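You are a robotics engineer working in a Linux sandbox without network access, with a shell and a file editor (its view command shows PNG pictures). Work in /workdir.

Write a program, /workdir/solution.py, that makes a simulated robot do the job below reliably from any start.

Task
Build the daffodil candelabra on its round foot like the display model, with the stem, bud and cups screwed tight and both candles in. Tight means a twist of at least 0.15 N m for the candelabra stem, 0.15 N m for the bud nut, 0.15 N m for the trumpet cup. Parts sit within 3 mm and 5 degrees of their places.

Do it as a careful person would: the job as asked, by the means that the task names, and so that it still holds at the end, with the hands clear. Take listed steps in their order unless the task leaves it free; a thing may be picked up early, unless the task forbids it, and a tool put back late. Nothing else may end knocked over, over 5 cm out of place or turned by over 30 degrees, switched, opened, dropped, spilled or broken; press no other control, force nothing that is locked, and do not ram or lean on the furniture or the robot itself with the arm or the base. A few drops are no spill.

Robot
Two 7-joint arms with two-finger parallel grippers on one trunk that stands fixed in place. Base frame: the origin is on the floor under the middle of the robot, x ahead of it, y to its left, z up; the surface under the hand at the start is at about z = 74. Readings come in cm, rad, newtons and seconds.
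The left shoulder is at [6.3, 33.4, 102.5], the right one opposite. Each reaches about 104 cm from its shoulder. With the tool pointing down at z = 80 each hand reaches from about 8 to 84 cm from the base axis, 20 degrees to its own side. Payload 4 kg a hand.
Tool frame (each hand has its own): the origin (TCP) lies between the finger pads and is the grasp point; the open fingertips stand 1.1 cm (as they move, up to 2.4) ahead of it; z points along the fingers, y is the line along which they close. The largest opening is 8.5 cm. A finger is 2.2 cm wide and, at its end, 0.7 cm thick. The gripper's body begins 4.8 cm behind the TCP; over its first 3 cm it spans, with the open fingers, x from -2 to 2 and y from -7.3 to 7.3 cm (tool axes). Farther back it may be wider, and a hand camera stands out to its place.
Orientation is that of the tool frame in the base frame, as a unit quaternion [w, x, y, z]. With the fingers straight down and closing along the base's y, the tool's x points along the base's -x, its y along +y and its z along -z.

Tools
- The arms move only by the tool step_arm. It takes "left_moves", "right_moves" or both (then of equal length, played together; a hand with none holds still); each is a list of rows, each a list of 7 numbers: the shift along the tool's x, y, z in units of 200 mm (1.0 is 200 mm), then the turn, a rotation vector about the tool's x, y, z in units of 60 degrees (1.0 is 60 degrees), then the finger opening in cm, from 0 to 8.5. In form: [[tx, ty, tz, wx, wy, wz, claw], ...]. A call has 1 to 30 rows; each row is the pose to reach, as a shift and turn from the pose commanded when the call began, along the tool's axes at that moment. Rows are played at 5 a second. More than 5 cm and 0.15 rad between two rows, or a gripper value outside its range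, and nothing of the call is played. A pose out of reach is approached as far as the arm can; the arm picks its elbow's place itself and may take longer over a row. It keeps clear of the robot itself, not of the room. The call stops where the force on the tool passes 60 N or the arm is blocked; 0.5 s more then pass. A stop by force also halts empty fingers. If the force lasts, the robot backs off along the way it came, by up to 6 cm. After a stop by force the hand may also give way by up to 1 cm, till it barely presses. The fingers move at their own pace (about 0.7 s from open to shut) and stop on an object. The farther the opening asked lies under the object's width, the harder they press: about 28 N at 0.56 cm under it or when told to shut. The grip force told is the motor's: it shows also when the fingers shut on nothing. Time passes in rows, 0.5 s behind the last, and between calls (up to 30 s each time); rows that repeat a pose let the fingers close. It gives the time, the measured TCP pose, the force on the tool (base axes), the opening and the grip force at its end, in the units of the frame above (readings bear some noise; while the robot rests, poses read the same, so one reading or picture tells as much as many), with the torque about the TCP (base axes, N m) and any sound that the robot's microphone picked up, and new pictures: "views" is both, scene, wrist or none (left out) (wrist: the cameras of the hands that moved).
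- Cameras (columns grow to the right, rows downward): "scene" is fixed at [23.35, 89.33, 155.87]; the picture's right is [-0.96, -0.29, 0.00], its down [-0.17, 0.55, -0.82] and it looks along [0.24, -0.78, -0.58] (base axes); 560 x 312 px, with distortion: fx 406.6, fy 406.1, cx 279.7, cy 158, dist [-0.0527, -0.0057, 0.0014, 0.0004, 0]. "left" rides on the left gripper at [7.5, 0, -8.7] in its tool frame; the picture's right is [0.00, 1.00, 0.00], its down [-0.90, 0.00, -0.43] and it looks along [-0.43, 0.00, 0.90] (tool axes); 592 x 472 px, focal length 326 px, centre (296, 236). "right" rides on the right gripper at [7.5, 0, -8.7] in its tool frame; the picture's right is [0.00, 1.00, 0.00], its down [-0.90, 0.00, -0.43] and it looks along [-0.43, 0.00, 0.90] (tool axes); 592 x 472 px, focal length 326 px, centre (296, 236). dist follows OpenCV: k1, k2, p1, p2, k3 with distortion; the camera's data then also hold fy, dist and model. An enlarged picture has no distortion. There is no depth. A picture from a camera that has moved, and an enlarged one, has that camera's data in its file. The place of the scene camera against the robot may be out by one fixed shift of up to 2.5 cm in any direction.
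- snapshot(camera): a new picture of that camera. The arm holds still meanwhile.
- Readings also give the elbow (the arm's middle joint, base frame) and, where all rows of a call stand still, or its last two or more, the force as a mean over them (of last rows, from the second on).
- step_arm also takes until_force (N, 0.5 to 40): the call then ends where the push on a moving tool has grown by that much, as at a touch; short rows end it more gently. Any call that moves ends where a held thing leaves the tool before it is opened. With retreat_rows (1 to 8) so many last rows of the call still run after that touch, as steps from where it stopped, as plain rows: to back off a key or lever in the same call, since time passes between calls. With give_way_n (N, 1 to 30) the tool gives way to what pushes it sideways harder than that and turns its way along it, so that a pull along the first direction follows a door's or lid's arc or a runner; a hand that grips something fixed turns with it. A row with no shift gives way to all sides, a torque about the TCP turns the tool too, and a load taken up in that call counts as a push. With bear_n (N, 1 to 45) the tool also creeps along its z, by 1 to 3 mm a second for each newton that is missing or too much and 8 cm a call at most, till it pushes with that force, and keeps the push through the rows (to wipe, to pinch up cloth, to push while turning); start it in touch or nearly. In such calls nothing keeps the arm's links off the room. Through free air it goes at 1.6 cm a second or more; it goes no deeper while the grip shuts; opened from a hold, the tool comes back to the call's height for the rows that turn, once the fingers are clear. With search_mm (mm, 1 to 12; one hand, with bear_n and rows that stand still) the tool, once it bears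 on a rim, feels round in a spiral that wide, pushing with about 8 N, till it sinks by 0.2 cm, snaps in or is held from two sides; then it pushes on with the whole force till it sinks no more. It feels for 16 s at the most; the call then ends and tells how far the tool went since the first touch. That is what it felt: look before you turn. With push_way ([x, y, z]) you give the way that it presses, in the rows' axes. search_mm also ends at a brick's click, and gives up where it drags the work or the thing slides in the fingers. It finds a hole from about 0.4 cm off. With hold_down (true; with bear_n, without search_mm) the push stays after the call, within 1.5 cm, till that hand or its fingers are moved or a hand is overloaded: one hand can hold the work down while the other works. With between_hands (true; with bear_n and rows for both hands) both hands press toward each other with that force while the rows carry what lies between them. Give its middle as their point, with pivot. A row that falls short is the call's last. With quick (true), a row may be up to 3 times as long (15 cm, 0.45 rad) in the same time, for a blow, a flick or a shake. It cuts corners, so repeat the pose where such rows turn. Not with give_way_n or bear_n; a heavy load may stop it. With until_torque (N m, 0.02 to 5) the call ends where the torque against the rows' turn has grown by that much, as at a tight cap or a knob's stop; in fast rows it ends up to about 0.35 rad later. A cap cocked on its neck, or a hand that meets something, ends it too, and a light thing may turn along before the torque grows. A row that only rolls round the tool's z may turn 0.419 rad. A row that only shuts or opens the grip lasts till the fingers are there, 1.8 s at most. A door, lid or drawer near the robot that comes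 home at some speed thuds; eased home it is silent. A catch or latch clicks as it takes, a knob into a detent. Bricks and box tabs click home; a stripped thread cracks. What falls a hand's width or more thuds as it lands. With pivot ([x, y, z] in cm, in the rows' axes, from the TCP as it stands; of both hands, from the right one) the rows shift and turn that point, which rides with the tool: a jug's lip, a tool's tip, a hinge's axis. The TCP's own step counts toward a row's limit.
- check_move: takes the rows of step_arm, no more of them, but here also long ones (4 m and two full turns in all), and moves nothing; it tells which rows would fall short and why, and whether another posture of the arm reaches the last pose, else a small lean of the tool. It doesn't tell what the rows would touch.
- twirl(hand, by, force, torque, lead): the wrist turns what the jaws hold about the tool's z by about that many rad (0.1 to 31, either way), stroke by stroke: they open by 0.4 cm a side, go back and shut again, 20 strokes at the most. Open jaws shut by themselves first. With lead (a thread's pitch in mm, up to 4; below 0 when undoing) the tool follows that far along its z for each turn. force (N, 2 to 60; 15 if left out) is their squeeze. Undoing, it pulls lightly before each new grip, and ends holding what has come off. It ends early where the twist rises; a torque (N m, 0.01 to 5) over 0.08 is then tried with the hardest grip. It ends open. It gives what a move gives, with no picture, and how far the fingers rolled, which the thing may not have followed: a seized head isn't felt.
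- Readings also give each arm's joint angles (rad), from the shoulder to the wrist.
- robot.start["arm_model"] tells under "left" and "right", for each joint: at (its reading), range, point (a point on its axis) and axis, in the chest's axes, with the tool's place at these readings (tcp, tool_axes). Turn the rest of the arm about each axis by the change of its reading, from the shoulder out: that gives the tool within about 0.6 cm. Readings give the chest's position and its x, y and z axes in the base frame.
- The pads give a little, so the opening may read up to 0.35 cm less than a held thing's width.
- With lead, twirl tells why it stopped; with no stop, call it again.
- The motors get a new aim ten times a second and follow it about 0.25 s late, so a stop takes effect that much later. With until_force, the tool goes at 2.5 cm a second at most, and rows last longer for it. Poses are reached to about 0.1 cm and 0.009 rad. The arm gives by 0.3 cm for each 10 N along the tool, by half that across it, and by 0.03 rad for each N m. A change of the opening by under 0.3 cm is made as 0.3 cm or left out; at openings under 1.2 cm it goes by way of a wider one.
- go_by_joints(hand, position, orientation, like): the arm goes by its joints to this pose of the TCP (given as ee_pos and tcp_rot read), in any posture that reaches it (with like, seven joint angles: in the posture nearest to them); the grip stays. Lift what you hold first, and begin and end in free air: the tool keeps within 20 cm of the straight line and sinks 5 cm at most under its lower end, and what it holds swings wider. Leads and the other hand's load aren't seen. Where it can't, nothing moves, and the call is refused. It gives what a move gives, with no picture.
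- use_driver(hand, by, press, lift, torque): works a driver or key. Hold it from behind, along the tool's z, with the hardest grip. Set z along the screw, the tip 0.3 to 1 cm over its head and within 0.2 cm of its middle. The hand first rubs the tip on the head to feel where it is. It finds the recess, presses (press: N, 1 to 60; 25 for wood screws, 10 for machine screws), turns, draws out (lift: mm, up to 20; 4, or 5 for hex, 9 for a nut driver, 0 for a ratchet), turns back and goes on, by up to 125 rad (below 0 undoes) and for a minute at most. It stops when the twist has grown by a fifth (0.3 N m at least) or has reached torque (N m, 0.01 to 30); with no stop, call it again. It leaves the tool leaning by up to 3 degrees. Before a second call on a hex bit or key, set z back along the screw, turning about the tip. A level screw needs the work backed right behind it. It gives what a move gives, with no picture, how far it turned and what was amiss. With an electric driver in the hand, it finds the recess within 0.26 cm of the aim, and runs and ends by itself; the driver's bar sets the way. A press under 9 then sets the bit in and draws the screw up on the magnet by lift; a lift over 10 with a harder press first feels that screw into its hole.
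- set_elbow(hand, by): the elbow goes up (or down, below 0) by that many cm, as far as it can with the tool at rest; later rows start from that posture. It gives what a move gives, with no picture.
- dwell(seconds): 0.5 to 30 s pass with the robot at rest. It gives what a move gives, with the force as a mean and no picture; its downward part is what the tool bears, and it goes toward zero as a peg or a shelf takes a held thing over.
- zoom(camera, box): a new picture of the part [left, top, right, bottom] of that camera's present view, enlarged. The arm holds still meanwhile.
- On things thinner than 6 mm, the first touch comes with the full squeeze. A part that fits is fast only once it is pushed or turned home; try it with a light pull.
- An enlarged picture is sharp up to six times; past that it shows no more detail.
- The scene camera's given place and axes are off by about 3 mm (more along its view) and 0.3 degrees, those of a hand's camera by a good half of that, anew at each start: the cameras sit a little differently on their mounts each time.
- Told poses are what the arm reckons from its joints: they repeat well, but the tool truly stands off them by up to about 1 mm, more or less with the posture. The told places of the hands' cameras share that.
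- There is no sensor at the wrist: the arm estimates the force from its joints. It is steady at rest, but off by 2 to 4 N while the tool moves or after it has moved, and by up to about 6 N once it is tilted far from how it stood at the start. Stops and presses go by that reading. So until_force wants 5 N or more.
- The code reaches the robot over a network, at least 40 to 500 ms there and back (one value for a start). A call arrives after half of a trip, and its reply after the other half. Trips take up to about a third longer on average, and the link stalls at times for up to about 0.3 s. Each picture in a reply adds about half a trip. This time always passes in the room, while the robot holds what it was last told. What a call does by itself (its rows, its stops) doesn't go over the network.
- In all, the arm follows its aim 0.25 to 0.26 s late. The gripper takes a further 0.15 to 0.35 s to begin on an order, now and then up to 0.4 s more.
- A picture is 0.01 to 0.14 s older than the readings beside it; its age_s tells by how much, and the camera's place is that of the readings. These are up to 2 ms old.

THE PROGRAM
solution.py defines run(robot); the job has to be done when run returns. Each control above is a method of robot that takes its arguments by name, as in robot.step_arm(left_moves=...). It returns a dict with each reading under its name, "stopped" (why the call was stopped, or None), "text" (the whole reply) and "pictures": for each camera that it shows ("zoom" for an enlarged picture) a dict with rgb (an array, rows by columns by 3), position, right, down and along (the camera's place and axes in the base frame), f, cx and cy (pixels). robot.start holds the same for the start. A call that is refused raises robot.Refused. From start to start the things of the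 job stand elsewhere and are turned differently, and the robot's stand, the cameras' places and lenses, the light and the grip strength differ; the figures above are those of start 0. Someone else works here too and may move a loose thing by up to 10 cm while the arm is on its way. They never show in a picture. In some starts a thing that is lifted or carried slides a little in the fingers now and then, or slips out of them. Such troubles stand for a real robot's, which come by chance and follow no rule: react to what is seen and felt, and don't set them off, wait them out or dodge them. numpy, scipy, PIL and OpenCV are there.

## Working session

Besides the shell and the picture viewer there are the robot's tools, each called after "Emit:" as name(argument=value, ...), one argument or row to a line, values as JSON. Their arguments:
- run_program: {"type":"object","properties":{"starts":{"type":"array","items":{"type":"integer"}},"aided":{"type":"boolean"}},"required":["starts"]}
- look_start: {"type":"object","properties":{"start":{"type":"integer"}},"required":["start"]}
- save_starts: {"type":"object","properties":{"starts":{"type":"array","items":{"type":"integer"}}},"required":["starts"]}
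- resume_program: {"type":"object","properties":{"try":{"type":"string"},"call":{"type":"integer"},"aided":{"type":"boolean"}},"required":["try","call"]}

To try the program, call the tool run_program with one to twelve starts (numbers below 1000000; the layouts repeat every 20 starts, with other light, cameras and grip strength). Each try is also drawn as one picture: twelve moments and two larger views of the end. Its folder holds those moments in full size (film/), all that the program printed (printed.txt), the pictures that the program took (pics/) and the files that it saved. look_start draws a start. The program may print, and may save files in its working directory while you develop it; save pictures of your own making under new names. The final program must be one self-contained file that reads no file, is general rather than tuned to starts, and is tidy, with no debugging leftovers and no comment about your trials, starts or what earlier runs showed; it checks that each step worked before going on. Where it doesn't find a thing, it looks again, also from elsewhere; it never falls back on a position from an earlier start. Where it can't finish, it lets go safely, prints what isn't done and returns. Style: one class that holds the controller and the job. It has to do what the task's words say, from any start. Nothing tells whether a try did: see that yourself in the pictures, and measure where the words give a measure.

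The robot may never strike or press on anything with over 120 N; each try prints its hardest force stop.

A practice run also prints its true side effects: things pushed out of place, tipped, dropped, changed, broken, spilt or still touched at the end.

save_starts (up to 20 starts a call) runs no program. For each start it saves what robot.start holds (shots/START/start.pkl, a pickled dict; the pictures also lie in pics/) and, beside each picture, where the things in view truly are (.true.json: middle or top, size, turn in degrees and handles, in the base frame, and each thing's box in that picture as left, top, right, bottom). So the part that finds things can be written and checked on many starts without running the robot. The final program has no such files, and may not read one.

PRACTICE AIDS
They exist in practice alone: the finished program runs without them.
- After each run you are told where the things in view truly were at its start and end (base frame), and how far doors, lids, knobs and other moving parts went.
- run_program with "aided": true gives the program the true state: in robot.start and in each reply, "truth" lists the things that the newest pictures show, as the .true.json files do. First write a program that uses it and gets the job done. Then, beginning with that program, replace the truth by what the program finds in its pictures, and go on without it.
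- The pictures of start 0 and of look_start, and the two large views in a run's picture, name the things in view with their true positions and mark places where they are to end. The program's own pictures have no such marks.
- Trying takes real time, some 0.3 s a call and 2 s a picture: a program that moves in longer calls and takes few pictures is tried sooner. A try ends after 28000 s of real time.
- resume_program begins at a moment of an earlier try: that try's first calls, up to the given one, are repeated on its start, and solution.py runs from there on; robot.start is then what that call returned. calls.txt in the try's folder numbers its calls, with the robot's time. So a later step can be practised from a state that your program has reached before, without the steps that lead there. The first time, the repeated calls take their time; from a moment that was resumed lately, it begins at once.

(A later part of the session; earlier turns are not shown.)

```bash
cd /workdir; mkdir -p dev view; cat > dev/summ.py <<'E'
import json,pickle,glob
for s in range(20):
    d=pickle.load(open(f'shots/{s}/start.pkl','rb'))
    print('== start',s,d['left_ee_pos'],d['right_ee_pos'],d['pictures']['scene']['position'], d['chest position'], d['pictures']['left']['f'],d['pictures']['left']['rgb'].shape)
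    seen={}
    for c in ['scene','left','right']:
        t=json.load(open(f'shots/{s}/pics/000_{c}.true.json'))
        for th in t['things']:
            seen[(th['name'],tuple(th['centre']))]=th
    for k in sorted(seen):
        th=seen[k]
        print('  ',th['name'].ljust(24),th['centre'],th['size'],th['yaw'],th['tilt'],th['foot_top_z'],{a:b for a,b in th.items() if a not in('name','centre','size','yaw','tilt','foot_top_z','box')} or '')
E
python3 dev/summ.py
```

```text
== start 0 [37.6, -0.01, 100.89] [50.56, -38.37, 101.69] [ 23.35  89.33 155.87] [-0.01, -0.01, 102.48] 326.1 (472, 592, 3)
   bud nut                  [42.0, -47.0, 75.3] [2.6, 2.6, 4.2] -10.0 84 [73.3, 77.3] 
   candelabra arm           [51.5, 18.5, 78.6] [18.2, 2.5, 5.1] -75.0 0 [76.0, 81.1] 
   candelabra foot          [37.6, -6.1, 76.3] [11.1, 11.1, 4.7] 48.0 0 [74.0, 78.7] 
   candelabra stem          [40.3, 23.2, 80.8] [2.5, 2.5, 10.8] -75.0 0 [75.4, 86.2] 
   candle block             [61.4, -20.5, 75.3] [12.0, 5.5, 2.6] -71.0 0 [74.0, 76.6] 
   finished display model   [78.7, -9.9, 92.1] [22.2, 11.1, 26.2] -112.0 0 [79.0, 105.2] 
   leaf collar              [39.2, 6.5, 76.3] [11.3, 3.0, 4.2] -20.0 13 [73.0, 79.7] 
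   lilac candle             [60.3, -17.4, 79.8] [2.1, 2.1, 10.0] -71.0 0 [74.8, 84.8] 
   lilac candle             [62.5, -23.6, 79.8] [2.1, 2.1, 10.0] -71.0 0 [74.8, 84.8] 
   parts board              [38.3, -32.5, 75.5] [23.0, 17.0, 3.0] -97.0 0 [74.0, 77.0] 
   parts board              [47.1, 17.3, 76.4] [23.0, 17.0, 4.9] -75.0 0 [74.0, 78.9] 
   petal ring               [33.5, -34.5, 77.0] [6.2, 5.5, 0.8] -97.0 0 [76.6, 77.4] 
   petal ring               [34.6, -25.0, 77.0] [6.2, 5.5, 0.8] -97.0 0 [76.6, 77.4] 
   trumpet cup              [53.6, 0.1, 75.9] [3.4, 3.2, 3.8] -36.0 0 [74.0, 77.8] 
   trumpet cup              [61.0, -37.0, 75.9] [3.4, 3.2, 3.8] -158.0 0 [74.0, 77.8] 
== start 1 [48.89, 23.84, 107.53] [51.67, -16.73, 101.13] [ 43.52 100.32 170.71] [-0.02, -0.02, 102.48] 326.1 (472, 592, 3)
   bud nut                  [52.8, -25.9, 75.2] [2.6, 2.6, 4.2] -64.0 106 [73.2, 77.2] 
   candelabra arm           [50.7, 29.4, 78.6] [18.2, 2.5, 5.1] -108.0 0 [76.0, 81.1] 
   candelabra foot          [47.8, 6.0, 76.3] [11.1, 11.1, 4.7] 81.0 0 [74.0, 78.7] 
   candelabra stem          [43.9, 39.5, 80.8] [2.5, 2.5, 10.8] -108.0 0 [75.4, 86.2] 
   candle block             [53.9, -9.3, 75.3] [12.0, 5.5, 2.6] -76.0 0 [74.0, 76.6] 
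   display riser            [71.5, -0.1, 76.5] [26.0, 13.0, 5.0] -109.0 0 [74.0, 79.0] 
   finished display model   [71.5, -0.1, 92.1] [22.2, 11.1, 26.2] -109.0 0 [79.0, 105.2] 
   leaf collar              [24.9, 36.4, 76.1] [11.3, 3.0, 4.2] 49.0 0 [74.0, 78.2] 
   lilac candle             [53.1, -6.1, 79.8] [2.1, 2.1, 10.0] -76.0 0 [74.8, 84.8] 
   lilac candle             [54.7, -12.5, 79.8] [2.1, 2.1, 10.0] -76.0 0 [74.8, 84.8] 
   parts board              [35.9, -17.8, 75.5] [23.0, 17.0, 3.0] -89.0 0 [74.0, 77.0] 
   parts board              [46.4, 30.8, 76.4] [23.0, 17.0, 4.9] -108.0 0 [74.0, 78.9] 
   petal ring               [31.3, -10.9, 77.0] [6.2, 5.5, 0.8] -89.0 0 [76.6, 77.4] 
   petal ring               [31.4, -20.4, 77.0] [6.2, 5.5, 0.8] -89.0 0 [76.6, 77.4] 
   trumpet cup              [29.6, 1.0, 75.9] [3.4, 3.2, 3.8] 34.0 0 [74.0, 77.8] 
   trumpet cup              [39.1, -23.5, 77.3] [3.4, 3.2, 3.8] 163.0 0 [75.4, 79.2] 
== start 2 [49.71, 21.99, 98.28] [49.21, -23.03, 100.85] [ -75.75 -131.76  198.26] [-0.04, -0.0, 102.48] 326.1 (472, 592, 3)
   bud nut                  [40.1, -33.1, 75.3] [2.6, 2.6, 4.2] 29.0 84 [73.3, 77.3] 
   candelabra arm           [46.7, 34.4, 78.6] [18.2, 2.5, 5.1] -93.0 0 [76.0, 81.1] 
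   candelabra foot          [51.4, 13.4, 76.3] [11.1, 11.1, 4.7] -180.0 0 [74.0, 78.7] 
   candelabra stem          [37.6, 42.5, 80.8] [2.5, 2.5, 10.8] -93.0 0 [75.4, 86.2] 
   candle block             [68.3, -6.4, 75.3] [12.0, 5.5, 2.6] -96.0 0 [74.0, 76.6] 
   display riser            [79.2, 20.5, 76.5] [26.0, 13.0, 5.0] -93.0 0 [74.0, 79.0] 
   finished display model   [79.2, 20.5, 92.1] [22.2, 11.1, 26.2] -93.0 0 [79.0, 105.2] 
   leaf collar              [63.1, 9.2, 76.1] [11.3, 3.0, 4.2] 92.0 0 [74.0, 78.2] 
   lilac candle             [68.0, -9.7, 79.8] [2.1, 2.1, 10.0] -96.0 0 [74.8, 84.8] 
   lilac candle             [68.7, -3.1, 79.8] [2.1, 2.1, 10.0] -96.0 0 [74.8, 84.8] 
   parts board              [42.2, 34.7, 76.4] [23.0, 17.0, 4.9] -93.0 0 [74.0, 78.9] 
   parts board              [46.3, -18.6, 75.5] [23.0, 17.0, 3.0] -109.0 0 [74.0, 77.0] 
   petal ring               [41.2, -19.5, 77.0] [6.2, 5.5, 0.8] -109.0 0 [76.6, 77.4] 
   petal ring               [44.4, -10.5, 77.0] [6.2, 5.5, 0.8] -109.0 0 [76.6, 77.4] 
   trumpet cup              [36.2, 6.0, 75.9] [3.4, 3.2, 3.8] 160.0 0 [74.0, 77.8] 
   trumpet cup              [51.0, -14.1, 77.3] [3.4, 3.2, 3.8] -96.0 0 [75.4, 79.2] 
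== start 3 [44.94, 9.8, 107.06] [44.97, -30.54, 106.11] [ 44.52  61.09 149.69] [-0.01, -0.02, 102.47] 326.1 (472, 592, 3)
   bud nut                  [54.9, -35.1, 75.2] [2.6, 2.6, 4.2] 55.0 106 [73.2, 77.2] 
   candelabra arm           [46.8, 25.3, 78.6] [18.2, 2.5, 5.1] -88.0 0 [76.0, 81.1] 
   candelabra foot          [45.0, 2.3, 76.3] [11.1, 11.1, 4.7] -6.0 0 [74.0, 78.7] 
   candelabra stem          [37.1, 32.5, 80.8] [2.5, 2.5, 10.8] -88.0 0 [75.4, 86.2] 
   candle block             [55.0, -21.1, 75.3] [12.0, 5.5, 2.6] -85.0 0 [74.0, 76.6] 
   display riser            [70.7, -5.5, 76.5] [26.0, 13.0, 5.0] -110.0 0 [74.0, 79.0] 
   finished display model   [70.7, -5.5, 92.1] [22.2, 11.1, 26.2] -110.0 0 [79.0, 105.2] 
   leaf collar              [32.1, 11.8, 76.1] [11.3, 3.0, 4.2] -74.0 0 [74.0, 78.2] 
   lilac candle             [54.7, -17.8, 79.8] [2.1, 2.1, 10.0] -85.0 0 [74.8, 84.8] 
   lilac candle             [55.3, -24.4, 79.8] [2.1, 2.1, 10.0] -85.0 0 [74.8, 84.8] 
   parts board              [39.8, -21.4, 75.5] [23.0, 17.0, 3.0] -89.0 0 [74.0, 77.0] 
   parts board              [42.3, 25.2, 76.4] [23.0, 17.0, 4.9] -88.0 0 [74.0, 78.9] 
   petal ring               [35.2, -14.4, 77.0] [6.2, 5.5, 0.8] -89.0 0 [76.6, 77.4] 
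   petal ring               [35.3, -23.9, 77.0] [6.2, 5.5, 0.8] -89.0 0 [76.6, 77.4] 
   trumpet cup              [27.8, -28.4, 75.9] [3.4, 3.2, 3.8] -60.0 0 [74.0, 77.8] 
   trumpet cup              [54.4, -9.8, 75.9] [3.4, 3.2, 3.8] 166.0 0 [74.0, 77.8] 
== start 4 [48.29, 25.01, 102.76] [49.64, -22.12, 101.78] [  34.96 -105.89  123.9 ] [0.01, 0.01, 102.47] 326.1 (472, 592, 3)
   bud nut                  [46.6, -16.6, 75.3] [2.6, 2.6, 4.2] -69.0 84 [73.3, 77.3] 
   candelabra arm           [41.3, 32.4, 78.6] [18.2, 2.5, 5.1] -79.0 0 [76.0, 81.1] 
   candelabra foot          [51.9, 2.2, 76.3] [11.1, 11.1, 4.7] 95.0 0 [74.0, 78.7] 
   candelabra stem          [30.5, 37.9, 80.8] [2.5, 2.5, 10.8] -79.0 0 [75.4, 86.2] 
   candle block             [55.9, -13.9, 75.3] [12.0, 5.5, 2.6] -98.0 0 [74.0, 76.6] 
   display riser            [70.1, -0.9, 76.5] [26.0, 13.0, 5.0] -78.0 0 [74.0, 79.0] 
   finished display model   [70.1, -0.9, 92.1] [22.2, 11.1, 26.2] -78.0 0 [79.0, 105.2] 
   leaf collar              [35.4, 25.9, 77.5] [11.3, 3.0, 4.2] -45.0 0 [75.4, 79.6] 
   lilac candle             [55.5, -17.2, 79.8] [2.1, 2.1, 10.0] -98.0 0 [74.8, 84.8] 
   lilac candle             [56.4, -10.7, 79.8] [2.1, 2.1, 10.0] -98.0 0 [74.8, 84.8] 
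   parts board              [33.8, -11.6, 75.5] [23.0, 17.0, 3.0] -94.0 0 [74.0, 77.0] 
   parts board              [36.9, 31.5, 76.4] [23.0, 17.0, 4.9] -79.0 0 [74.0, 78.9] 
   petal ring               [29.1, -13.8, 77.0] [6.2, 5.5, 0.8] -94.0 0 [76.6, 77.4] 
   petal ring               [29.8, -4.3, 77.0] [6.2, 5.5, 0.8] -94.0 0 [76.6, 77.4] 
   trumpet cup              [23.1, -21.5, 75.9] [3.4, 3.2, 3.8] -100.0 0 [74.0, 77.8] 
   trumpet cup              [36.8, 7.1, 75.9] [3.4, 3.2, 3.8] 73.0 0 [74.0, 77.8] 
== start 5 [50.02, 21.17, 99.15] [49.28, -22.88, 102.08] [ 41.67  83.41 143.79] [0.01, 0.02, 102.48] 326.1 (472, 592, 3)
   bud nut                  [48.4, -22.6, 75.3] [2.6, 2.6, 4.2] -76.0 86 [73.3, 77.3] 
   candelabra arm           [43.8, 36.3, 78.6] [18.2, 2.5, 5.1] -90.0 0 [76.0, 81.1] 
   candelabra foot          [39.3, 12.3, 76.3] [11.1, 11.1, 4.7] 86.0 0 [74.0, 78.7] 
   candelabra stem          [34.3, 43.8, 80.8] [2.5, 2.5, 10.8] -90.0 0 [75.4, 86.2] 
   candle block             [61.8, -5.3, 75.3] [12.0, 5.5, 2.6] -58.0 0 [74.0, 76.6] 
   display riser            [75.1, 19.9, 76.5] [26.0, 13.0, 5.0] -107.0 0 [74.0, 79.0] 
   finished display model   [75.1, 19.9, 92.1] [22.2, 11.1, 26.2] -107.0 0 [79.0, 105.2] 
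   leaf collar              [37.2, 50.4, 76.1] [11.3, 3.0, 4.2] -166.0 0 [74.0, 78.2] 
   lilac candle             [60.1, -2.5, 79.8] [2.1, 2.1, 10.0] -58.0 0 [74.8, 84.8] 
   lilac candle             [63.6, -8.0, 79.8] [2.1, 2.1, 10.0] -58.0 0 [74.8, 84.8] 
   parts board              [39.3, 36.3, 76.4] [23.0, 17.0, 4.9] -90.0 0 [74.0, 78.9] 
   parts board              [44.5, -9.1, 75.5] [23.0, 17.0, 3.0] -94.0 0 [74.0, 77.0] 
   petal ring               [39.8, -11.3, 77.0] [6.2, 5.5, 0.8] -94.0 0 [76.6, 77.4] 
   petal ring               [40.4, -1.8, 77.0] [6.2, 5.5, 0.8] -94.0 0 [76.6, 77.4] 
   trumpet cup              [33.0, -14.8, 75.9] [3.4, 3.2, 3.8] -148.0 0 [74.0, 77.8] 
   trumpet cup              [58.1, 6.8, 75.9] [3.4, 3.2, 3.8] -136.0 0 [74.0, 77.8] 
== start 6 [37.6, 0.77, 104.61] [45.87, -42.72, 106.67] [ 19.09  56.35 148.1 ] [0.0, 0.01, 102.49] 326.1 (472, 592, 3)
   bud nut                  [62.4, -23.8, 75.2] [2.6, 2.6, 4.2] 25.0 106 [73.2, 77.2] 
   candelabra arm           [49.5, 19.6, 78.6] [18.2, 2.5, 5.1] -118.0 0 [76.0, 81.1] 
   candelabra foot          [29.9, -6.8, 76.3] [11.1, 11.1, 4.7] 120.0 0 [74.0, 78.7] 
   candelabra stem          [44.7, 30.7, 80.8] [2.5, 2.5, 10.8] -118.0 0 [75.4, 86.2] 
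   candle block             [52.4, -21.0, 75.3] [12.0, 5.5, 2.6] -84.0 0 [74.0, 76.6] 
   finished display model   [73.1, -6.9, 92.1] [22.2, 11.1, 26.2] -92.0 0 [79.0, 105.2] 
   leaf collar              [53.7, -3.5, 76.1] [11.3, 3.0, 4.2] 79.0 0 [74.0, 78.2] 
   lilac candle             [52.0, -17.7, 79.8] [2.1, 2.1, 10.0] -84.0 0 [74.8, 84.8] 
   lilac candle             [52.7, -24.3, 79.8] [2.1, 2.1, 10.0] -84.0 0 [74.8, 84.8] 
   parts board              [38.4, -33.1, 75.5] [23.0, 17.0, 3.0] -88.0 0 [74.0, 77.0] 
   parts board              [45.5, 21.7, 76.4] [23.0, 17.0, 4.9] -118.0 0 [74.0, 78.9] 
   petal ring               [33.7, -26.2, 77.0] [6.2, 5.5, 0.8] -88.0 0 [76.6, 77.4] 
   petal ring               [34.0, -35.7, 77.0] [6.2, 5.5, 0.8] -88.0 0 [76.6, 77.4] 
   trumpet cup              [44.1, -46.2, 75.9] [3.4, 3.2, 3.8] -140.0 0 [74.0, 77.8] 
   trumpet cup              [46.7, -32.9, 77.3] [3.4, 3.2, 3.8] 169.0 0 [75.4, 79.2] 
== start 7 [52.95, 12.15, 100.17] [45.57, -29.64, 107.52] [  9.1  -37.5  155.94] [0.02, -0.0, 102.47] 326.1 (472, 592, 3)
   bud nut                  [47.2, -31.2, 76.7] [2.6, 2.6, 4.2] 151.0 85 [75.2, 78.2] 
   candelabra arm           [39.4, 20.5, 78.6] [18.2, 2.5, 5.1] -105.0 0 [76.0, 81.1] 
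   candelabra foot          [45.0, -1.6, 76.3] [11.1, 11.1, 4.7] -29.0 0 [74.0, 78.7] 
   candelabra stem          [32.2, 30.1, 80.8] [2.5, 2.5, 10.8] -105.0 0 [75.4, 86.2] 
   candle block             [60.7, -16.6, 75.3] [12.0, 5.5, 2.6] -84.0 0 [74.0, 76.6] 
   display riser            [72.7, -4.4, 76.5] [26.0, 13.0, 5.0] -90.0 0 [74.0, 79.0] 
   finished display model   [72.7, -4.4, 92.1] [22.2, 11.1, 26.2] -90.0 0 [79.0, 105.2] 
   leaf collar              [26.8, -11.6, 76.1] [11.3, 3.0, 4.2] 19.0 0 [74.0, 78.2] 
   lilac candle             [60.4, -13.4, 79.8] [2.1, 2.1, 10.0] -84.0 0 [74.8, 84.8] 
   lilac candle             [61.1, -19.9, 79.8] [2.1, 2.1, 10.0] -84.0 0 [74.8, 84.8] 
   parts board              [35.1, 21.6, 76.4] [23.0, 17.0, 4.9] -105.0 0 [74.0, 78.9] 
   parts board              [39.0, -29.0, 75.5] [23.0, 17.0, 3.0] -90.0 0 [74.0, 77.0] 
   petal ring               [34.5, -31.5, 77.0] [6.2, 5.5, 0.8] -90.0 0 [76.6, 77.4] 
   petal ring               [34.5, -22.0, 77.0] [6.2, 5.5, 0.8] -90.0 0 [76.6, 77.4] 
   trumpet cup              [27.5, -20.2, 75.9] [3.4, 3.2, 3.8] -4.0 0 [74.0, 77.8] 
   trumpet cup              [57.3, 3.1, 75.9] [3.4, 3.2, 3.8] 11.0 0 [74.0, 77.8] 
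== start 8 [51.94, 15.9, 103.29] [41.32, -20.08, 108.23] [ 27.48 -59.45 151.47] [-0.02, -0.0, 102.49] 326.1 (472, 592, 3)
   bud nut                  [50.0, -37.1, 75.2] [2.6, 2.6, 4.2] 86.0 106 [73.2, 77.2] 
   candelabra arm           [43.1, 16.9, 78.6] [18.2, 2.5, 5.1] -93.0 0 [76.0, 81.1] 
   candelabra foot          [59.0, 14.6, 76.3] [11.1, 11.1, 4.7] -171.0 0 [74.0, 78.7] 
   candelabra stem          [34.1, 24.9, 80.8] [2.5, 2.5, 10.8] -93.0 0 [75.4, 86.2] 
   candle block             [49.7, -25.9, 75.3] [12.0, 5.5, 2.6] -80.0 0 [74.0, 76.6] 
   display riser            [69.7, -15.7, 76.5] [26.0, 13.0, 5.0] -90.0 0 [74.0, 79.0] 
   finished display model   [69.7, -15.7, 92.1] [22.2, 11.1, 26.2] -90.0 0 [79.0, 105.2] 
   leaf collar              [27.7, -3.2, 76.1] [11.3, 3.0, 4.2] -150.0 0 [74.0, 78.2] 
   lilac candle             [49.2, -22.7, 79.8] [2.1, 2.1, 10.0] -80.0 0 [74.8, 84.8] 
   lilac candle             [50.3, -29.2, 79.8] [2.1, 2.1, 10.0] -80.0 0 [74.8, 84.8] 
   parts board              [32.3, -26.7, 75.5] [23.0, 17.0, 3.0] -78.0 0 [74.0, 77.0] 
   parts board              [38.7, 17.2, 76.4] [23.0, 17.0, 4.9] -93.0 0 [74.0, 78.9] 
   petal ring               [26.4, -20.8, 77.0] [6.2, 5.5, 0.8] -78.0 0 [76.6, 77.4] 
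   petal ring               [28.4, -30.1, 77.0] [6.2, 5.5, 0.8] -78.0 0 [76.6, 77.4] 
   trumpet cup              [50.3, -5.8, 75.9] [3.4, 3.2, 3.8] -11.0 0 [74.0, 77.8] 
   trumpet cup              [53.2, -11.7, 75.9] [3.4, 3.2, 3.8] -67.0 0 [74.0, 77.8] 
== start 9 [52.44, 14.22, 101.84] [47.84, -25.88, 107.29] [ 40.14 -78.63 107.96] [0.01, 0.0, 102.49] 326.1 (472, 592, 3)
   bud nut                  [58.1, -10.4, 75.2] [2.6, 2.6, 4.2] 166.0 106 [73.4, 77.1] 
   candelabra arm           [44.2, 26.1, 78.6] [18.2, 2.5, 5.1] -70.0 0 [76.0, 81.1] 
   candelabra foot          [33.3, -1.8, 76.3] [11.1, 11.1, 4.7] 102.0 0 [74.0, 78.7] 
   candelabra stem          [32.7, 29.9, 80.8] [2.5, 2.5, 10.8] -70.0 0 [75.4, 86.2] 
   candle block             [52.5, -22.5, 75.3] [12.0, 5.5, 2.6] -71.0 0 [74.0, 76.6] 
   display riser            [69.6, 10.7, 76.5] [26.0, 13.0, 5.0] -67.0 0 [74.0, 79.0] 
   finished display model   [69.6, 10.7, 92.1] [22.2, 11.1, 26.2] -67.0 0 [79.0, 105.2] 
   leaf collar              [48.4, -2.5, 76.1] [11.3, 3.0, 4.2] 36.0 0 [74.0, 78.2] 
   lilac candle             [51.5, -19.3, 79.8] [2.1, 2.1, 10.0] -71.0 0 [74.8, 84.8] 
   lilac candle             [53.6, -25.6, 79.8] [2.1, 2.1, 10.0] -71.0 0 [74.8, 84.8] 
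   parts board              [36.7, -24.4, 75.5] [23.0, 17.0, 3.0] -86.0 0 [74.0, 77.0] 
   parts board              [40.0, 24.6, 76.4] [23.0, 17.0, 4.9] -70.0 0 [74.0, 78.9] 
   petal ring               [31.8, -17.7, 77.0] [6.2, 5.5, 0.8] -86.0 0 [76.6, 77.4] 
   petal ring               [32.4, -27.2, 77.0] [6.2, 5.5, 0.8] -86.0 0 [76.6, 77.4] 
   trumpet cup              [40.7, -17.1, 77.3] [3.4, 3.2, 3.8] -86.0 0 [75.4, 79.2] 
   trumpet cup              [60.3, -20.0, 75.9] [3.4, 3.2, 3.8] 91.0 0 [74.0, 77.8] 
== start 10 [51.26, 18.1, 98.43] [46.54, -28.08, 108.69] [   1.29 -165.99  194.11] [0.02, 0.0, 102.48] 326.1 (472, 592, 3)
   bud nut                  [65.4, -10.6, 75.2] [2.6, 2.6, 4.2] -108.0 106 [73.2, 77.2] 
   candelabra arm           [61.2, 26.8, 78.6] [18.2, 2.5, 5.1] -93.0 0 [76.0, 81.1] 
   candelabra foot          [49.9, 0.8, 76.3] [11.1, 11.1, 4.7] -80.0 0 [74.0, 78.7] 
   candelabra stem          [52.2, 34.8, 80.8] [2.5, 2.5, 10.8] -93.0 0 [75.4, 86.2] 
   candle block             [64.5, -21.3, 75.3] [12.0, 5.5, 2.6] -70.0 0 [74.0, 76.6] 
   display riser            [82.8, 1.7, 76.5] [26.0, 13.0, 5.0] -82.0 0 [74.0, 79.0] 
   finished display model   [82.8, 1.7, 92.1] [22.2, 11.1, 26.2] -82.0 0 [79.0, 105.2] 
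   leaf collar              [70.0, 30.6, 76.1] [11.3, 3.0, 4.2] 31.0 0 [74.0, 78.2] 
   lilac candle             [63.4, -18.2, 79.8] [2.1, 2.1, 10.0] -70.0 0 [74.8, 84.8] 
   lilac candle             [65.6, -24.4, 79.8] [2.1, 2.1, 10.0] -70.0 0 [74.8, 84.8] 
   parts board              [47.1, -23.1, 75.5] [23.0, 17.0, 3.0] -90.0 0 [74.0, 77.0] 
   parts board              [56.7, 27.0, 76.4] [23.0, 17.0, 4.9] -93.0 0 [74.0, 78.9] 
   petal ring               [42.6, -25.6, 77.0] [6.2, 5.5, 0.8] -90.0 0 [76.6, 77.4] 
   petal ring               [42.6, -16.1, 77.0] [6.2, 5.5, 0.8] -90.0 0 [76.6, 77.4] 
   trumpet cup              [53.0, -6.9, 75.4] [3.4, 3.2, 3.8] -18.0 85 [73.1, 77.7] 
   trumpet cup              [69.0, -2.4, 75.9] [3.4, 3.2, 3.8] 176.0 0 [74.0, 77.8] 
== start 11 [50.69, 19.52, 104.59] [50.53, -19.94, 101.42] [ 32.96 -56.66 149.3 ] [0.0, -0.01, 102.47] 326.1 (472, 592, 3)
   bud nut                  [35.6, -17.2, 75.2] [2.6, 2.6, 4.2] -107.0 106 [73.2, 77.2] 
   candelabra arm           [64.1, 22.9, 78.6] [18.2, 2.5, 5.1] -76.0 0 [76.0, 81.1] 
   candelabra foot          [34.7, 6.8, 76.3] [11.1, 11.1, 4.7] -78.0 0 [74.0, 78.7] 
   candelabra stem          [53.1, 27.9, 80.8] [2.5, 2.5, 10.8] -76.0 0 [75.4, 86.2] 
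   candle block             [69.1, -17.6, 75.3] [12.0, 5.5, 2.6] -111.0 0 [74.0, 76.6] 
   finished display model   [82.8, -0.9, 92.1] [22.2, 11.1, 26.2] -91.0 0 [79.0, 105.2] 
   leaf collar              [67.8, 6.3, 76.1] [11.3, 3.0, 4.2] -69.0 0 [74.0, 78.2] 
   lilac candle             [68.0, -20.7, 79.8] [2.1, 2.1, 10.0] -111.0 0 [74.8, 84.8] 
   lilac candle             [70.3, -14.5, 79.8] [2.1, 2.1, 10.0] -111.0 0 [74.8, 84.8] 
   parts board              [50.2, -26.4, 75.5] [23.0, 17.0, 3.0] -88.0 0 [74.0, 77.0] 
   parts board              [59.8, 21.8, 76.4] [23.0, 17.0, 4.9] -76.0 0 [74.0, 78.9] 
   petal ring               [45.5, -19.6, 77.0] [6.2, 5.5, 0.8] -88.0 0 [76.6, 77.4] 
   petal ring               [45.8, -29.0, 77.0] [6.2, 5.5, 0.8] -88.0 0 [76.6, 77.4] 
   trumpet cup              [60.1, -8.8, 75.9] [3.4, 3.2, 3.8] 94.0 0 [74.0, 77.8] 
   trumpet cup              [60.2, -1.1, 75.9] [3.4, 3.2, 3.8] -20.0 0 [74.0, 77.8] 
== start 12 [50.42, 20.38, 98.79] [47.63, -26.24, 102.86] [   5.72 -149.47  219.82] [-0.0, 0.01, 102.49] 326.1 (472, 592, 3)
   bud nut                  [61.8, -7.3, 75.2] [2.6, 2.6, 4.2] 63.0 106 [73.4, 77.1] 
   candelabra arm           [51.7, 28.9, 78.6] [18.2, 2.5, 5.1] -77.0 0 [76.0, 81.1] 
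   candelabra foot          [51.7, 4.8, 76.3] [11.1, 11.1, 4.7] 7.0 0 [74.0, 78.7] 
   candelabra stem          [40.8, 34.2, 80.8] [2.5, 2.5, 10.8] -77.0 0 [75.4, 86.2] 
   candle block             [61.8, -18.4, 75.3] [12.0, 5.5, 2.6] -87.0 0 [74.0, 76.6] 
   finished display model   [83.4, -6.3, 92.1] [22.2, 11.1, 26.2] -81.0 0 [79.0, 105.2] 
   leaf collar              [66.2, 1.7, 76.1] [11.3, 3.0, 4.2] -131.0 0 [74.0, 78.2] 
   lilac candle             [61.6, -15.1, 79.8] [2.1, 2.1, 10.0] -87.0 0 [74.8, 84.8] 
   lilac candle             [61.9, -21.7, 79.8] [2.1, 2.1, 10.0] -87.0 0 [74.8, 84.8] 
   parts board              [45.2, -23.6, 75.5] [23.0, 17.0, 3.0] -108.0 0 [74.0, 77.0] 
   parts board              [47.4, 28.0, 76.4] [23.0, 17.0, 4.9] -77.0 0 [74.0, 78.9] 
   petal ring               [40.2, -24.6, 77.0] [6.2, 5.5, 0.8] -108.0 0 [76.6, 77.4] 
   petal ring               [43.1, -15.6, 77.0] [6.2, 5.5, 0.8] -108.0 0 [76.6, 77.4] 
   trumpet cup              [37.4, -5.4, 75.9] [3.4, 3.2, 3.8] -32.0 0 [74.0, 77.8] 
   trumpet cup              [38.7, 7.2, 75.9] [3.4, 3.2, 3.8] -139.0 0 [74.0, 77.8] 
== start 13 [45.93, 2.96, 98.06] [46.65, -41.91, 105.26] [  1.27 -81.28 110.01] [0.02, -0.02, 102.47] 326.1 (472, 592, 3)
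   bud nut                  [26.3, -35.4, 76.7] [2.6, 2.6, 4.2] 1.0 85 [75.2, 78.2] 
   candelabra arm           [35.2, 21.5, 78.6] [18.2, 2.5, 5.1] -82.0 0 [76.0, 81.1] 
   candelabra foot          [33.8, -0.6, 76.3] [11.1, 11.1, 4.7] -85.0 0 [74.0, 78.7] 
   candelabra stem          [24.7, 27.7, 80.8] [2.5, 2.5, 10.8] -82.0 0 [75.4, 86.2] 
   candle block             [56.8, -24.1, 75.3] [12.0, 5.5, 2.6] -97.0 0 [74.0, 76.6] 
   display riser            [71.8, -3.2, 76.5] [26.0, 13.0, 5.0] -105.0 0 [74.0, 79.0] 
   finished display model   [71.8, -3.2, 92.1] [22.2, 11.1, 26.2] -105.0 0 [79.0, 105.2] 
   leaf collar              [54.7, 15.2, 76.1] [11.3, 3.0, 4.2] 162.0 0 [74.0, 78.2] 
   lilac candle             [56.4, -27.4, 79.8] [2.1, 2.1, 10.0] -97.0 0 [74.8, 84.8] 
   lilac candle             [57.1, -20.8, 79.8] [2.1, 2.1, 10.0] -97.0 0 [74.8, 84.8] 
   parts board              [30.7, 20.9, 76.4] [23.0, 17.0, 4.9] -82.0 0 [74.0, 78.9] 
   parts board              [36.4, -27.6, 75.5] [23.0, 17.0, 3.0] -114.0 0 [74.0, 77.0] 
   petal ring               [31.3, -28.1, 77.0] [6.2, 5.5, 0.8] -114.0 0 [76.6, 77.4] 
   petal ring               [35.1, -19.4, 77.0] [6.2, 5.5, 0.8] -114.0 0 [76.6, 77.4] 
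   trumpet cup              [50.1, -2.3, 75.9] [3.4, 3.2, 3.8] -67.0 0 [74.0, 77.8] 
   trumpet cup              [54.7, -9.8, 75.9] [3.4, 3.2, 3.8] -139.0 0 [74.0, 77.8] 
== start 14 [51.69, 16.82, 103.37] [41.08, -20.69, 108.45] [ 29.93 -59.81 142.29] [0.0, -0.01, 102.48] 326.1 (472, 592, 3)
   bud nut                  [60.1, -10.2, 75.2] [2.6, 2.6, 4.2] -87.0 106 [73.2, 77.2] 
   candelabra arm           [50.6, 24.2, 78.6] [18.2, 2.5, 5.1] -85.0 0 [76.0, 81.1] 
   candelabra foot          [55.8, 3.8, 76.3] [11.1, 11.1, 4.7] -178.0 0 [74.0, 78.7] 
   candelabra stem          [40.6, 30.9, 80.8] [2.5, 2.5, 10.8] -85.0 0 [75.4, 86.2] 
   candle block             [63.3, -22.2, 75.3] [12.0, 5.5, 2.6] -85.0 0 [74.0, 76.6] 
   display riser            [77.4, -0.3, 76.5] [26.0, 13.0, 5.0] -94.0 0 [74.0, 79.0] 
   finished display model   [77.4, -0.3, 92.1] [22.2, 11.1, 26.2] -94.0 0 [79.0, 105.2] 
   leaf collar              [39.4, -5.5, 76.1] [11.3, 3.0, 4.2] -65.0 0 [74.0, 78.2] 
   lilac candle             [63.0, -18.9, 79.8] [2.1, 2.1, 10.0] -85.0 0 [74.8, 84.8] 
   lilac candle             [63.6, -25.4, 79.8] [2.1, 2.1, 10.0] -85.0 0 [74.8, 84.8] 
   parts board              [45.3, -25.6, 75.5] [23.0, 17.0, 3.0] -79.0 0 [74.0, 77.0] 
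   parts board              [46.2, 23.8, 76.4] [23.0, 17.0, 4.9] -85.0 0 [74.0, 78.9] 
   petal ring               [39.5, -19.5, 77.0] [6.2, 5.5, 0.8] -79.0 0 [76.6, 77.4] 
   petal ring               [41.3, -28.9, 77.0] [6.2, 5.5, 0.8] -79.0 0 [76.6, 77.4] 
   trumpet cup              [36.6, 6.2, 75.9] [3.4, 3.2, 3.8] -129.0 0 [74.0, 77.8] 
   trumpet cup              [49.9, -32.9, 77.3] [3.4, 3.2, 3.8] -28.0 0 [75.4, 79.2] 
== start 15 [51.72, 16.71, 99.84] [42.38, -17.79, 107.6] [ 25.6    8.32 172.17] [-0.01, 0.01, 102.48] 326.1 (472, 592, 3)
   bud nut                  [52.5, -4.4, 75.2] [2.6, 2.6, 4.2] -106.0 106 [73.2, 77.2] 
   candelabra arm           [52.2, 22.6, 78.6] [18.2, 2.5, 5.1] -80.0 0 [76.0, 81.1] 
   candelabra foot          [37.1, -3.3, 76.3] [11.1, 11.1, 4.7] 90.0 0 [74.0, 78.7] 
   candelabra stem          [41.6, 28.4, 80.8] [2.5, 2.5, 10.8] -80.0 0 [75.4, 86.2] 
   candle block             [54.5, -16.9, 75.3] [12.0, 5.5, 2.6] -80.0 0 [74.0, 76.6] 
   display riser            [71.6, 6.1, 76.5] [26.0, 13.0, 5.0] -94.0 0 [74.0, 79.0] 
   finished display model   [71.6, 6.1, 92.1] [22.2, 11.1, 26.2] -94.0 0 [79.0, 105.2] 
   leaf collar              [24.6, 26.3, 76.1] [11.3, 3.0, 4.2] -125.0 0 [74.0, 78.2] 
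   lilac candle             [54.0, -13.7, 79.8] [2.1, 2.1, 10.0] -80.0 0 [74.8, 84.8] 
   lilac candle             [55.1, -20.2, 79.8] [2.1, 2.1, 10.0] -80.0 0 [74.8, 84.8] 
   parts board              [32.2, -23.1, 75.5] [23.0, 17.0, 3.0] -90.0 0 [74.0, 77.0] 
   parts board              [47.8, 21.8, 76.4] [23.0, 17.0, 4.9] -80.0 0 [74.0, 78.9] 
   petal ring               [27.7, -16.1, 77.0] [6.2, 5.5, 0.8] -90.0 0 [76.6, 77.4] 
   petal ring               [27.8, -25.6, 77.0] [6.2, 5.5, 0.8] -90.0 0 [76.6, 77.4] 
   trumpet cup              [47.5, 1.7, 75.9] [3.4, 3.2, 3.8] 141.0 0 [74.0, 77.8] 
   trumpet cup              [62.3, -21.2, 75.9] [3.4, 3.2, 3.8] -40.0 0 [74.0, 77.8] 
== start 16 [53.07, 11.63, 102.07] [43.49, -32.68, 105.04] [ 26.55 -70.29 135.24] [0.01, 0.0, 102.46] 326.1 (472, 592, 3)
   bud nut                  [52.3, -34.2, 76.7] [2.6, 2.6, 4.2] -131.0 85 [75.2, 78.2] 
   candelabra arm           [53.6, 25.8, 78.6] [18.2, 2.5, 5.1] -78.0 0 [76.0, 81.1] 
   candelabra foot          [59.0, -4.0, 76.3] [11.1, 11.1, 4.7] 60.0 0 [74.0, 78.7] 
   candelabra stem          [42.8, 31.2, 80.8] [2.5, 2.5, 10.8] -78.0 0 [75.4, 86.2] 
   candle block             [58.9, -22.2, 75.3] [12.0, 5.5, 2.6] -105.0 0 [74.0, 76.6] 
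   display riser            [75.9, -8.5, 76.5] [26.0, 13.0, 5.0] -86.0 0 [74.0, 79.0] 
   finished display model   [75.9, -8.5, 92.1] [22.2, 11.1, 26.2] -86.0 0 [79.0, 105.2] 
   leaf collar              [37.5, 22.2, 76.1] [11.3, 3.0, 4.2] -150.0 0 [74.0, 78.2] 
   lilac candle             [58.1, -25.4, 79.8] [2.1, 2.1, 10.0] -105.0 0 [74.8, 84.8] 
   lilac candle             [59.7, -19.0, 79.8] [2.1, 2.1, 10.0] -105.0 0 [74.8, 84.8] 
   parts board              [44.0, -29.0, 75.5] [23.0, 17.0, 3.0] -90.0 0 [74.0, 77.0] 
   parts board              [49.2, 24.9, 76.4] [23.0, 17.0, 4.9] -78.0 0 [74.0, 78.9] 
   petal ring               [39.5, -31.5, 77.0] [6.2, 5.5, 0.8] -90.0 0 [76.6, 77.4] 
   petal ring               [39.5, -22.0, 77.0] [6.2, 5.5, 0.8] -90.0 0 [76.6, 77.4] 
   trumpet cup              [33.0, -31.3, 75.9] [3.4, 3.2, 3.8] 173.0 0 [74.0, 77.8] 
   trumpet cup              [36.7, -3.8, 75.9] [3.4, 3.2, 3.8] -162.0 0 [74.0, 77.8] 
== start 17 [53.6, 9.27, 98.12] [45.72, -29.39, 108.07] [ 41.55  63.01 147.71] [0.02, 0.01, 102.47] 326.1 (472, 592, 3)
   bud nut                  [60.7, -5.2, 75.2] [2.6, 2.6, 4.2] -162.0 106 [73.4, 77.1] 
   candelabra arm           [40.1, 21.7, 78.6] [18.2, 2.5, 5.1] -94.0 0 [76.0, 81.1] 
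   candelabra foot          [49.5, -7.5, 76.3] [11.1, 11.1, 4.7] -89.0 0 [74.0, 78.7] 
   candelabra stem          [31.1, 29.8, 80.8] [2.5, 2.5, 10.8] -94.0 0 [75.4, 86.2] 
   candle block             [60.3, -21.7, 75.3] [12.0, 5.5, 2.6] -89.0 0 [74.0, 76.6] 
   display riser            [75.1, 3.1, 76.5] [26.0, 13.0, 5.0] -108.0 0 [74.0, 79.0] 
   finished display model   [75.1, 3.1, 92.1] [22.2, 11.1, 26.2] -108.0 0 [79.0, 105.2] 
   leaf collar              [48.1, 27.0, 76.1] [11.3, 3.0, 4.2] -137.0 0 [74.0, 78.2] 
   lilac candle             [60.2, -18.4, 79.8] [2.1, 2.1, 10.0] -89.0 0 [74.8, 84.8] 
   lilac candle             [60.3, -25.0, 79.8] [2.1, 2.1, 10.0] -89.0 0 [74.8, 84.8] 
   parts board              [35.6, 21.9, 76.4] [23.0, 17.0, 4.9] -94.0 0 [74.0, 78.9] 
   parts board              [45.5, -27.3, 75.5] [23.0, 17.0, 3.0] -87.0 0 [74.0, 77.0] 
   petal ring               [40.7, -20.6, 77.0] [6.2, 5.5, 0.8] -87.0 0 [76.6, 77.4] 
   petal ring               [41.1, -30.1, 77.0] [6.2, 5.5, 0.8] -87.0 0 [76.6, 77.4] 
   trumpet cup              [32.4, -21.8, 75.9] [3.4, 3.2, 3.8] -163.0 0 [74.0, 77.8] 
   trumpet cup              [67.1, -19.9, 75.9] [3.4, 3.2, 3.8] 96.0 0 [74.0, 77.8] 
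== start 18 [45.78, 29.2, 107.92] [44.41, -12.07, 103.79] [ 10.31  83.35 142.47] [-0.01, -0.01, 102.49] 326.1 (472, 592, 3)
   bud nut                  [65.3, -14.5, 75.2] [2.6, 2.6, 4.2] -141.0 106 [73.2, 77.2] 
   candelabra arm           [49.4, 41.1, 78.6] [18.2, 2.5, 5.1] -96.0 0 [76.0, 81.1] 
   candelabra foot          [43.7, 15.2, 76.3] [11.1, 11.1, 4.7] 169.0 0 [74.0, 78.7] 
   candelabra stem          [40.7, 49.5, 80.8] [2.5, 2.5, 10.8] -96.0 0 [75.4, 86.2] 
   candle block             [73.2, 4.5, 75.3] [12.0, 5.5, 2.6] -100.0 0 [74.0, 76.6] 
   finished display model   [81.2, 27.0, 92.1] [22.2, 11.1, 26.2] -88.0 0 [79.0, 105.2] 
   leaf collar              [35.4, 55.9, 76.1] [11.3, 3.0, 4.2] 155.0 0 [74.0, 78.2] 
   lilac candle             [72.6, 1.2, 79.8] [2.1, 2.1, 10.0] -100.0 0 [74.8, 84.8] 
   lilac candle             [73.8, 7.7, 79.8] [2.1, 2.1, 10.0] -100.0 0 [74.8, 84.8] 
   parts board              [45.0, 41.6, 76.4] [23.0, 17.0, 4.9] -96.0 0 [74.0, 78.9] 
   parts board              [49.9, -8.5, 75.5] [23.0, 17.0, 3.0] -88.0 0 [74.0, 77.0] 
   petal ring               [45.1, -1.7, 77.0] [6.2, 5.5, 0.8] -88.0 0 [76.6, 77.4] 
   petal ring               [45.5, -11.2, 77.0] [6.2, 5.5, 0.8] -88.0 0 [76.6, 77.4] 
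   trumpet cup              [37.5, -3.2, 75.9] [3.4, 3.2, 3.8] 24.0 0 [74.0, 77.8] 
   trumpet cup              [50.8, -23.4, 75.9] [3.4, 3.2, 3.8] 116.0 0 [74.0, 77.8] 
== start 19 [46.76, 27.71, 103.73] [43.56, -14.59, 106.02] [  2.21 142.03 167.42] [0.01, -0.0, 102.48] 326.1 (472, 592, 3)
   bud nut                  [55.8, -7.7, 76.7] [2.6, 2.6, 4.2] -133.0 85 [75.2, 78.2] 
   candelabra arm           [58.0, 40.5, 78.6] [18.2, 2.5, 5.1] -89.0 0 [76.0, 81.1] 
   candelabra foot          [47.6, 14.6, 76.3] [11.1, 11.1, 4.7] 57.0 0 [74.0, 78.7] 
   candelabra stem          [48.4, 47.8, 80.8] [2.5, 2.5, 10.8] -89.0 0 [75.4, 86.2] 
   candle block             [67.2, -6.2, 75.3] [12.0, 5.5, 2.6] -66.0 0 [74.0, 76.6] 
   leaf collar              [42.9, 38.8, 76.3] [11.3, 3.0, 4.2] -33.0 10 [73.3, 79.3] 
   lilac candle             [65.9, -3.2, 79.8] [2.1, 2.1, 10.0] -66.0 0 [74.8, 84.8] 
   lilac candle             [68.6, -9.2, 79.8] [2.1, 2.1, 10.0] -66.0 0 [74.8, 84.8] 
   parts board              [48.6, -10.4, 75.5] [23.0, 17.0, 3.0] -70.0 0 [74.0, 77.0] 
   parts board              [53.5, 40.4, 76.4] [23.0, 17.0, 4.9] -89.0 0 [74.0, 78.9] 
   petal ring               [42.0, -5.3, 77.0] [6.2, 5.5, 0.8] -70.0 0 [76.6, 77.4] 
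   petal ring               [45.3, -14.3, 77.0] [6.2, 5.5, 0.8] -70.0 0 [76.6, 77.4] 
   trumpet cup              [66.1, 17.7, 75.9] [3.4, 3.2, 3.8] -46.0 0 [74.0, 77.8] 
   trumpet cup              [72.3, 7.0, 75.9] [3.4, 3.2, 3.8] 115.0 0 [74.0, 77.8] 
```

```bash
cd /workdir; cat > dev/mont.py <<'E'
import cv2,numpy as np,sys
def mont(ims,cols,w=None):
    if w: ims=[cv2.resize(i,(w,int(i.shape[0]*w/i.shape[1])),interpolation=cv2.INTER_AREA if w<i.shape[1] else cv2.INTER_CUBIC) for i in ims]
    H=max(i.shape[0] for i in ims);W=max(i.shape[1] for i in ims)
    rows=(len(ims)+cols-1)//cols
    o=np.zeros((rows*H,cols*W,3),np.uint8)
    for k,i in enumerate(ims):
        r,c=divmod(k,cols); o[r*H:r*H+i.shape[0],c*W:c*W+i.shape[1]]=i
    return o
if __name__=='__main__':
    out=sys.argv[1];cols=int(sys.argv[2]);w=int(sys.argv[3])
    ims=[]
    for f in sys.argv[4:]:
        i=cv2.imread(f); cv2.putText(i,'/'.join(f.split('/')[-3:]).replace('pics/',''),(3,14),0,0.5,(0,255,255),1); ims.append(i)
    cv2.imwrite(out,mont(ims,cols,w or None))
E
python3 dev/mont.py view/a.png 3 0 shots/{0..11}/pics/000_scene.png; python3 dev/mont.py view/b.png 3 0 shots/{1,2,3}/pics/000_left.png shots/{1,2,3}/pics/000_right.png
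```

```text
(no output)
```

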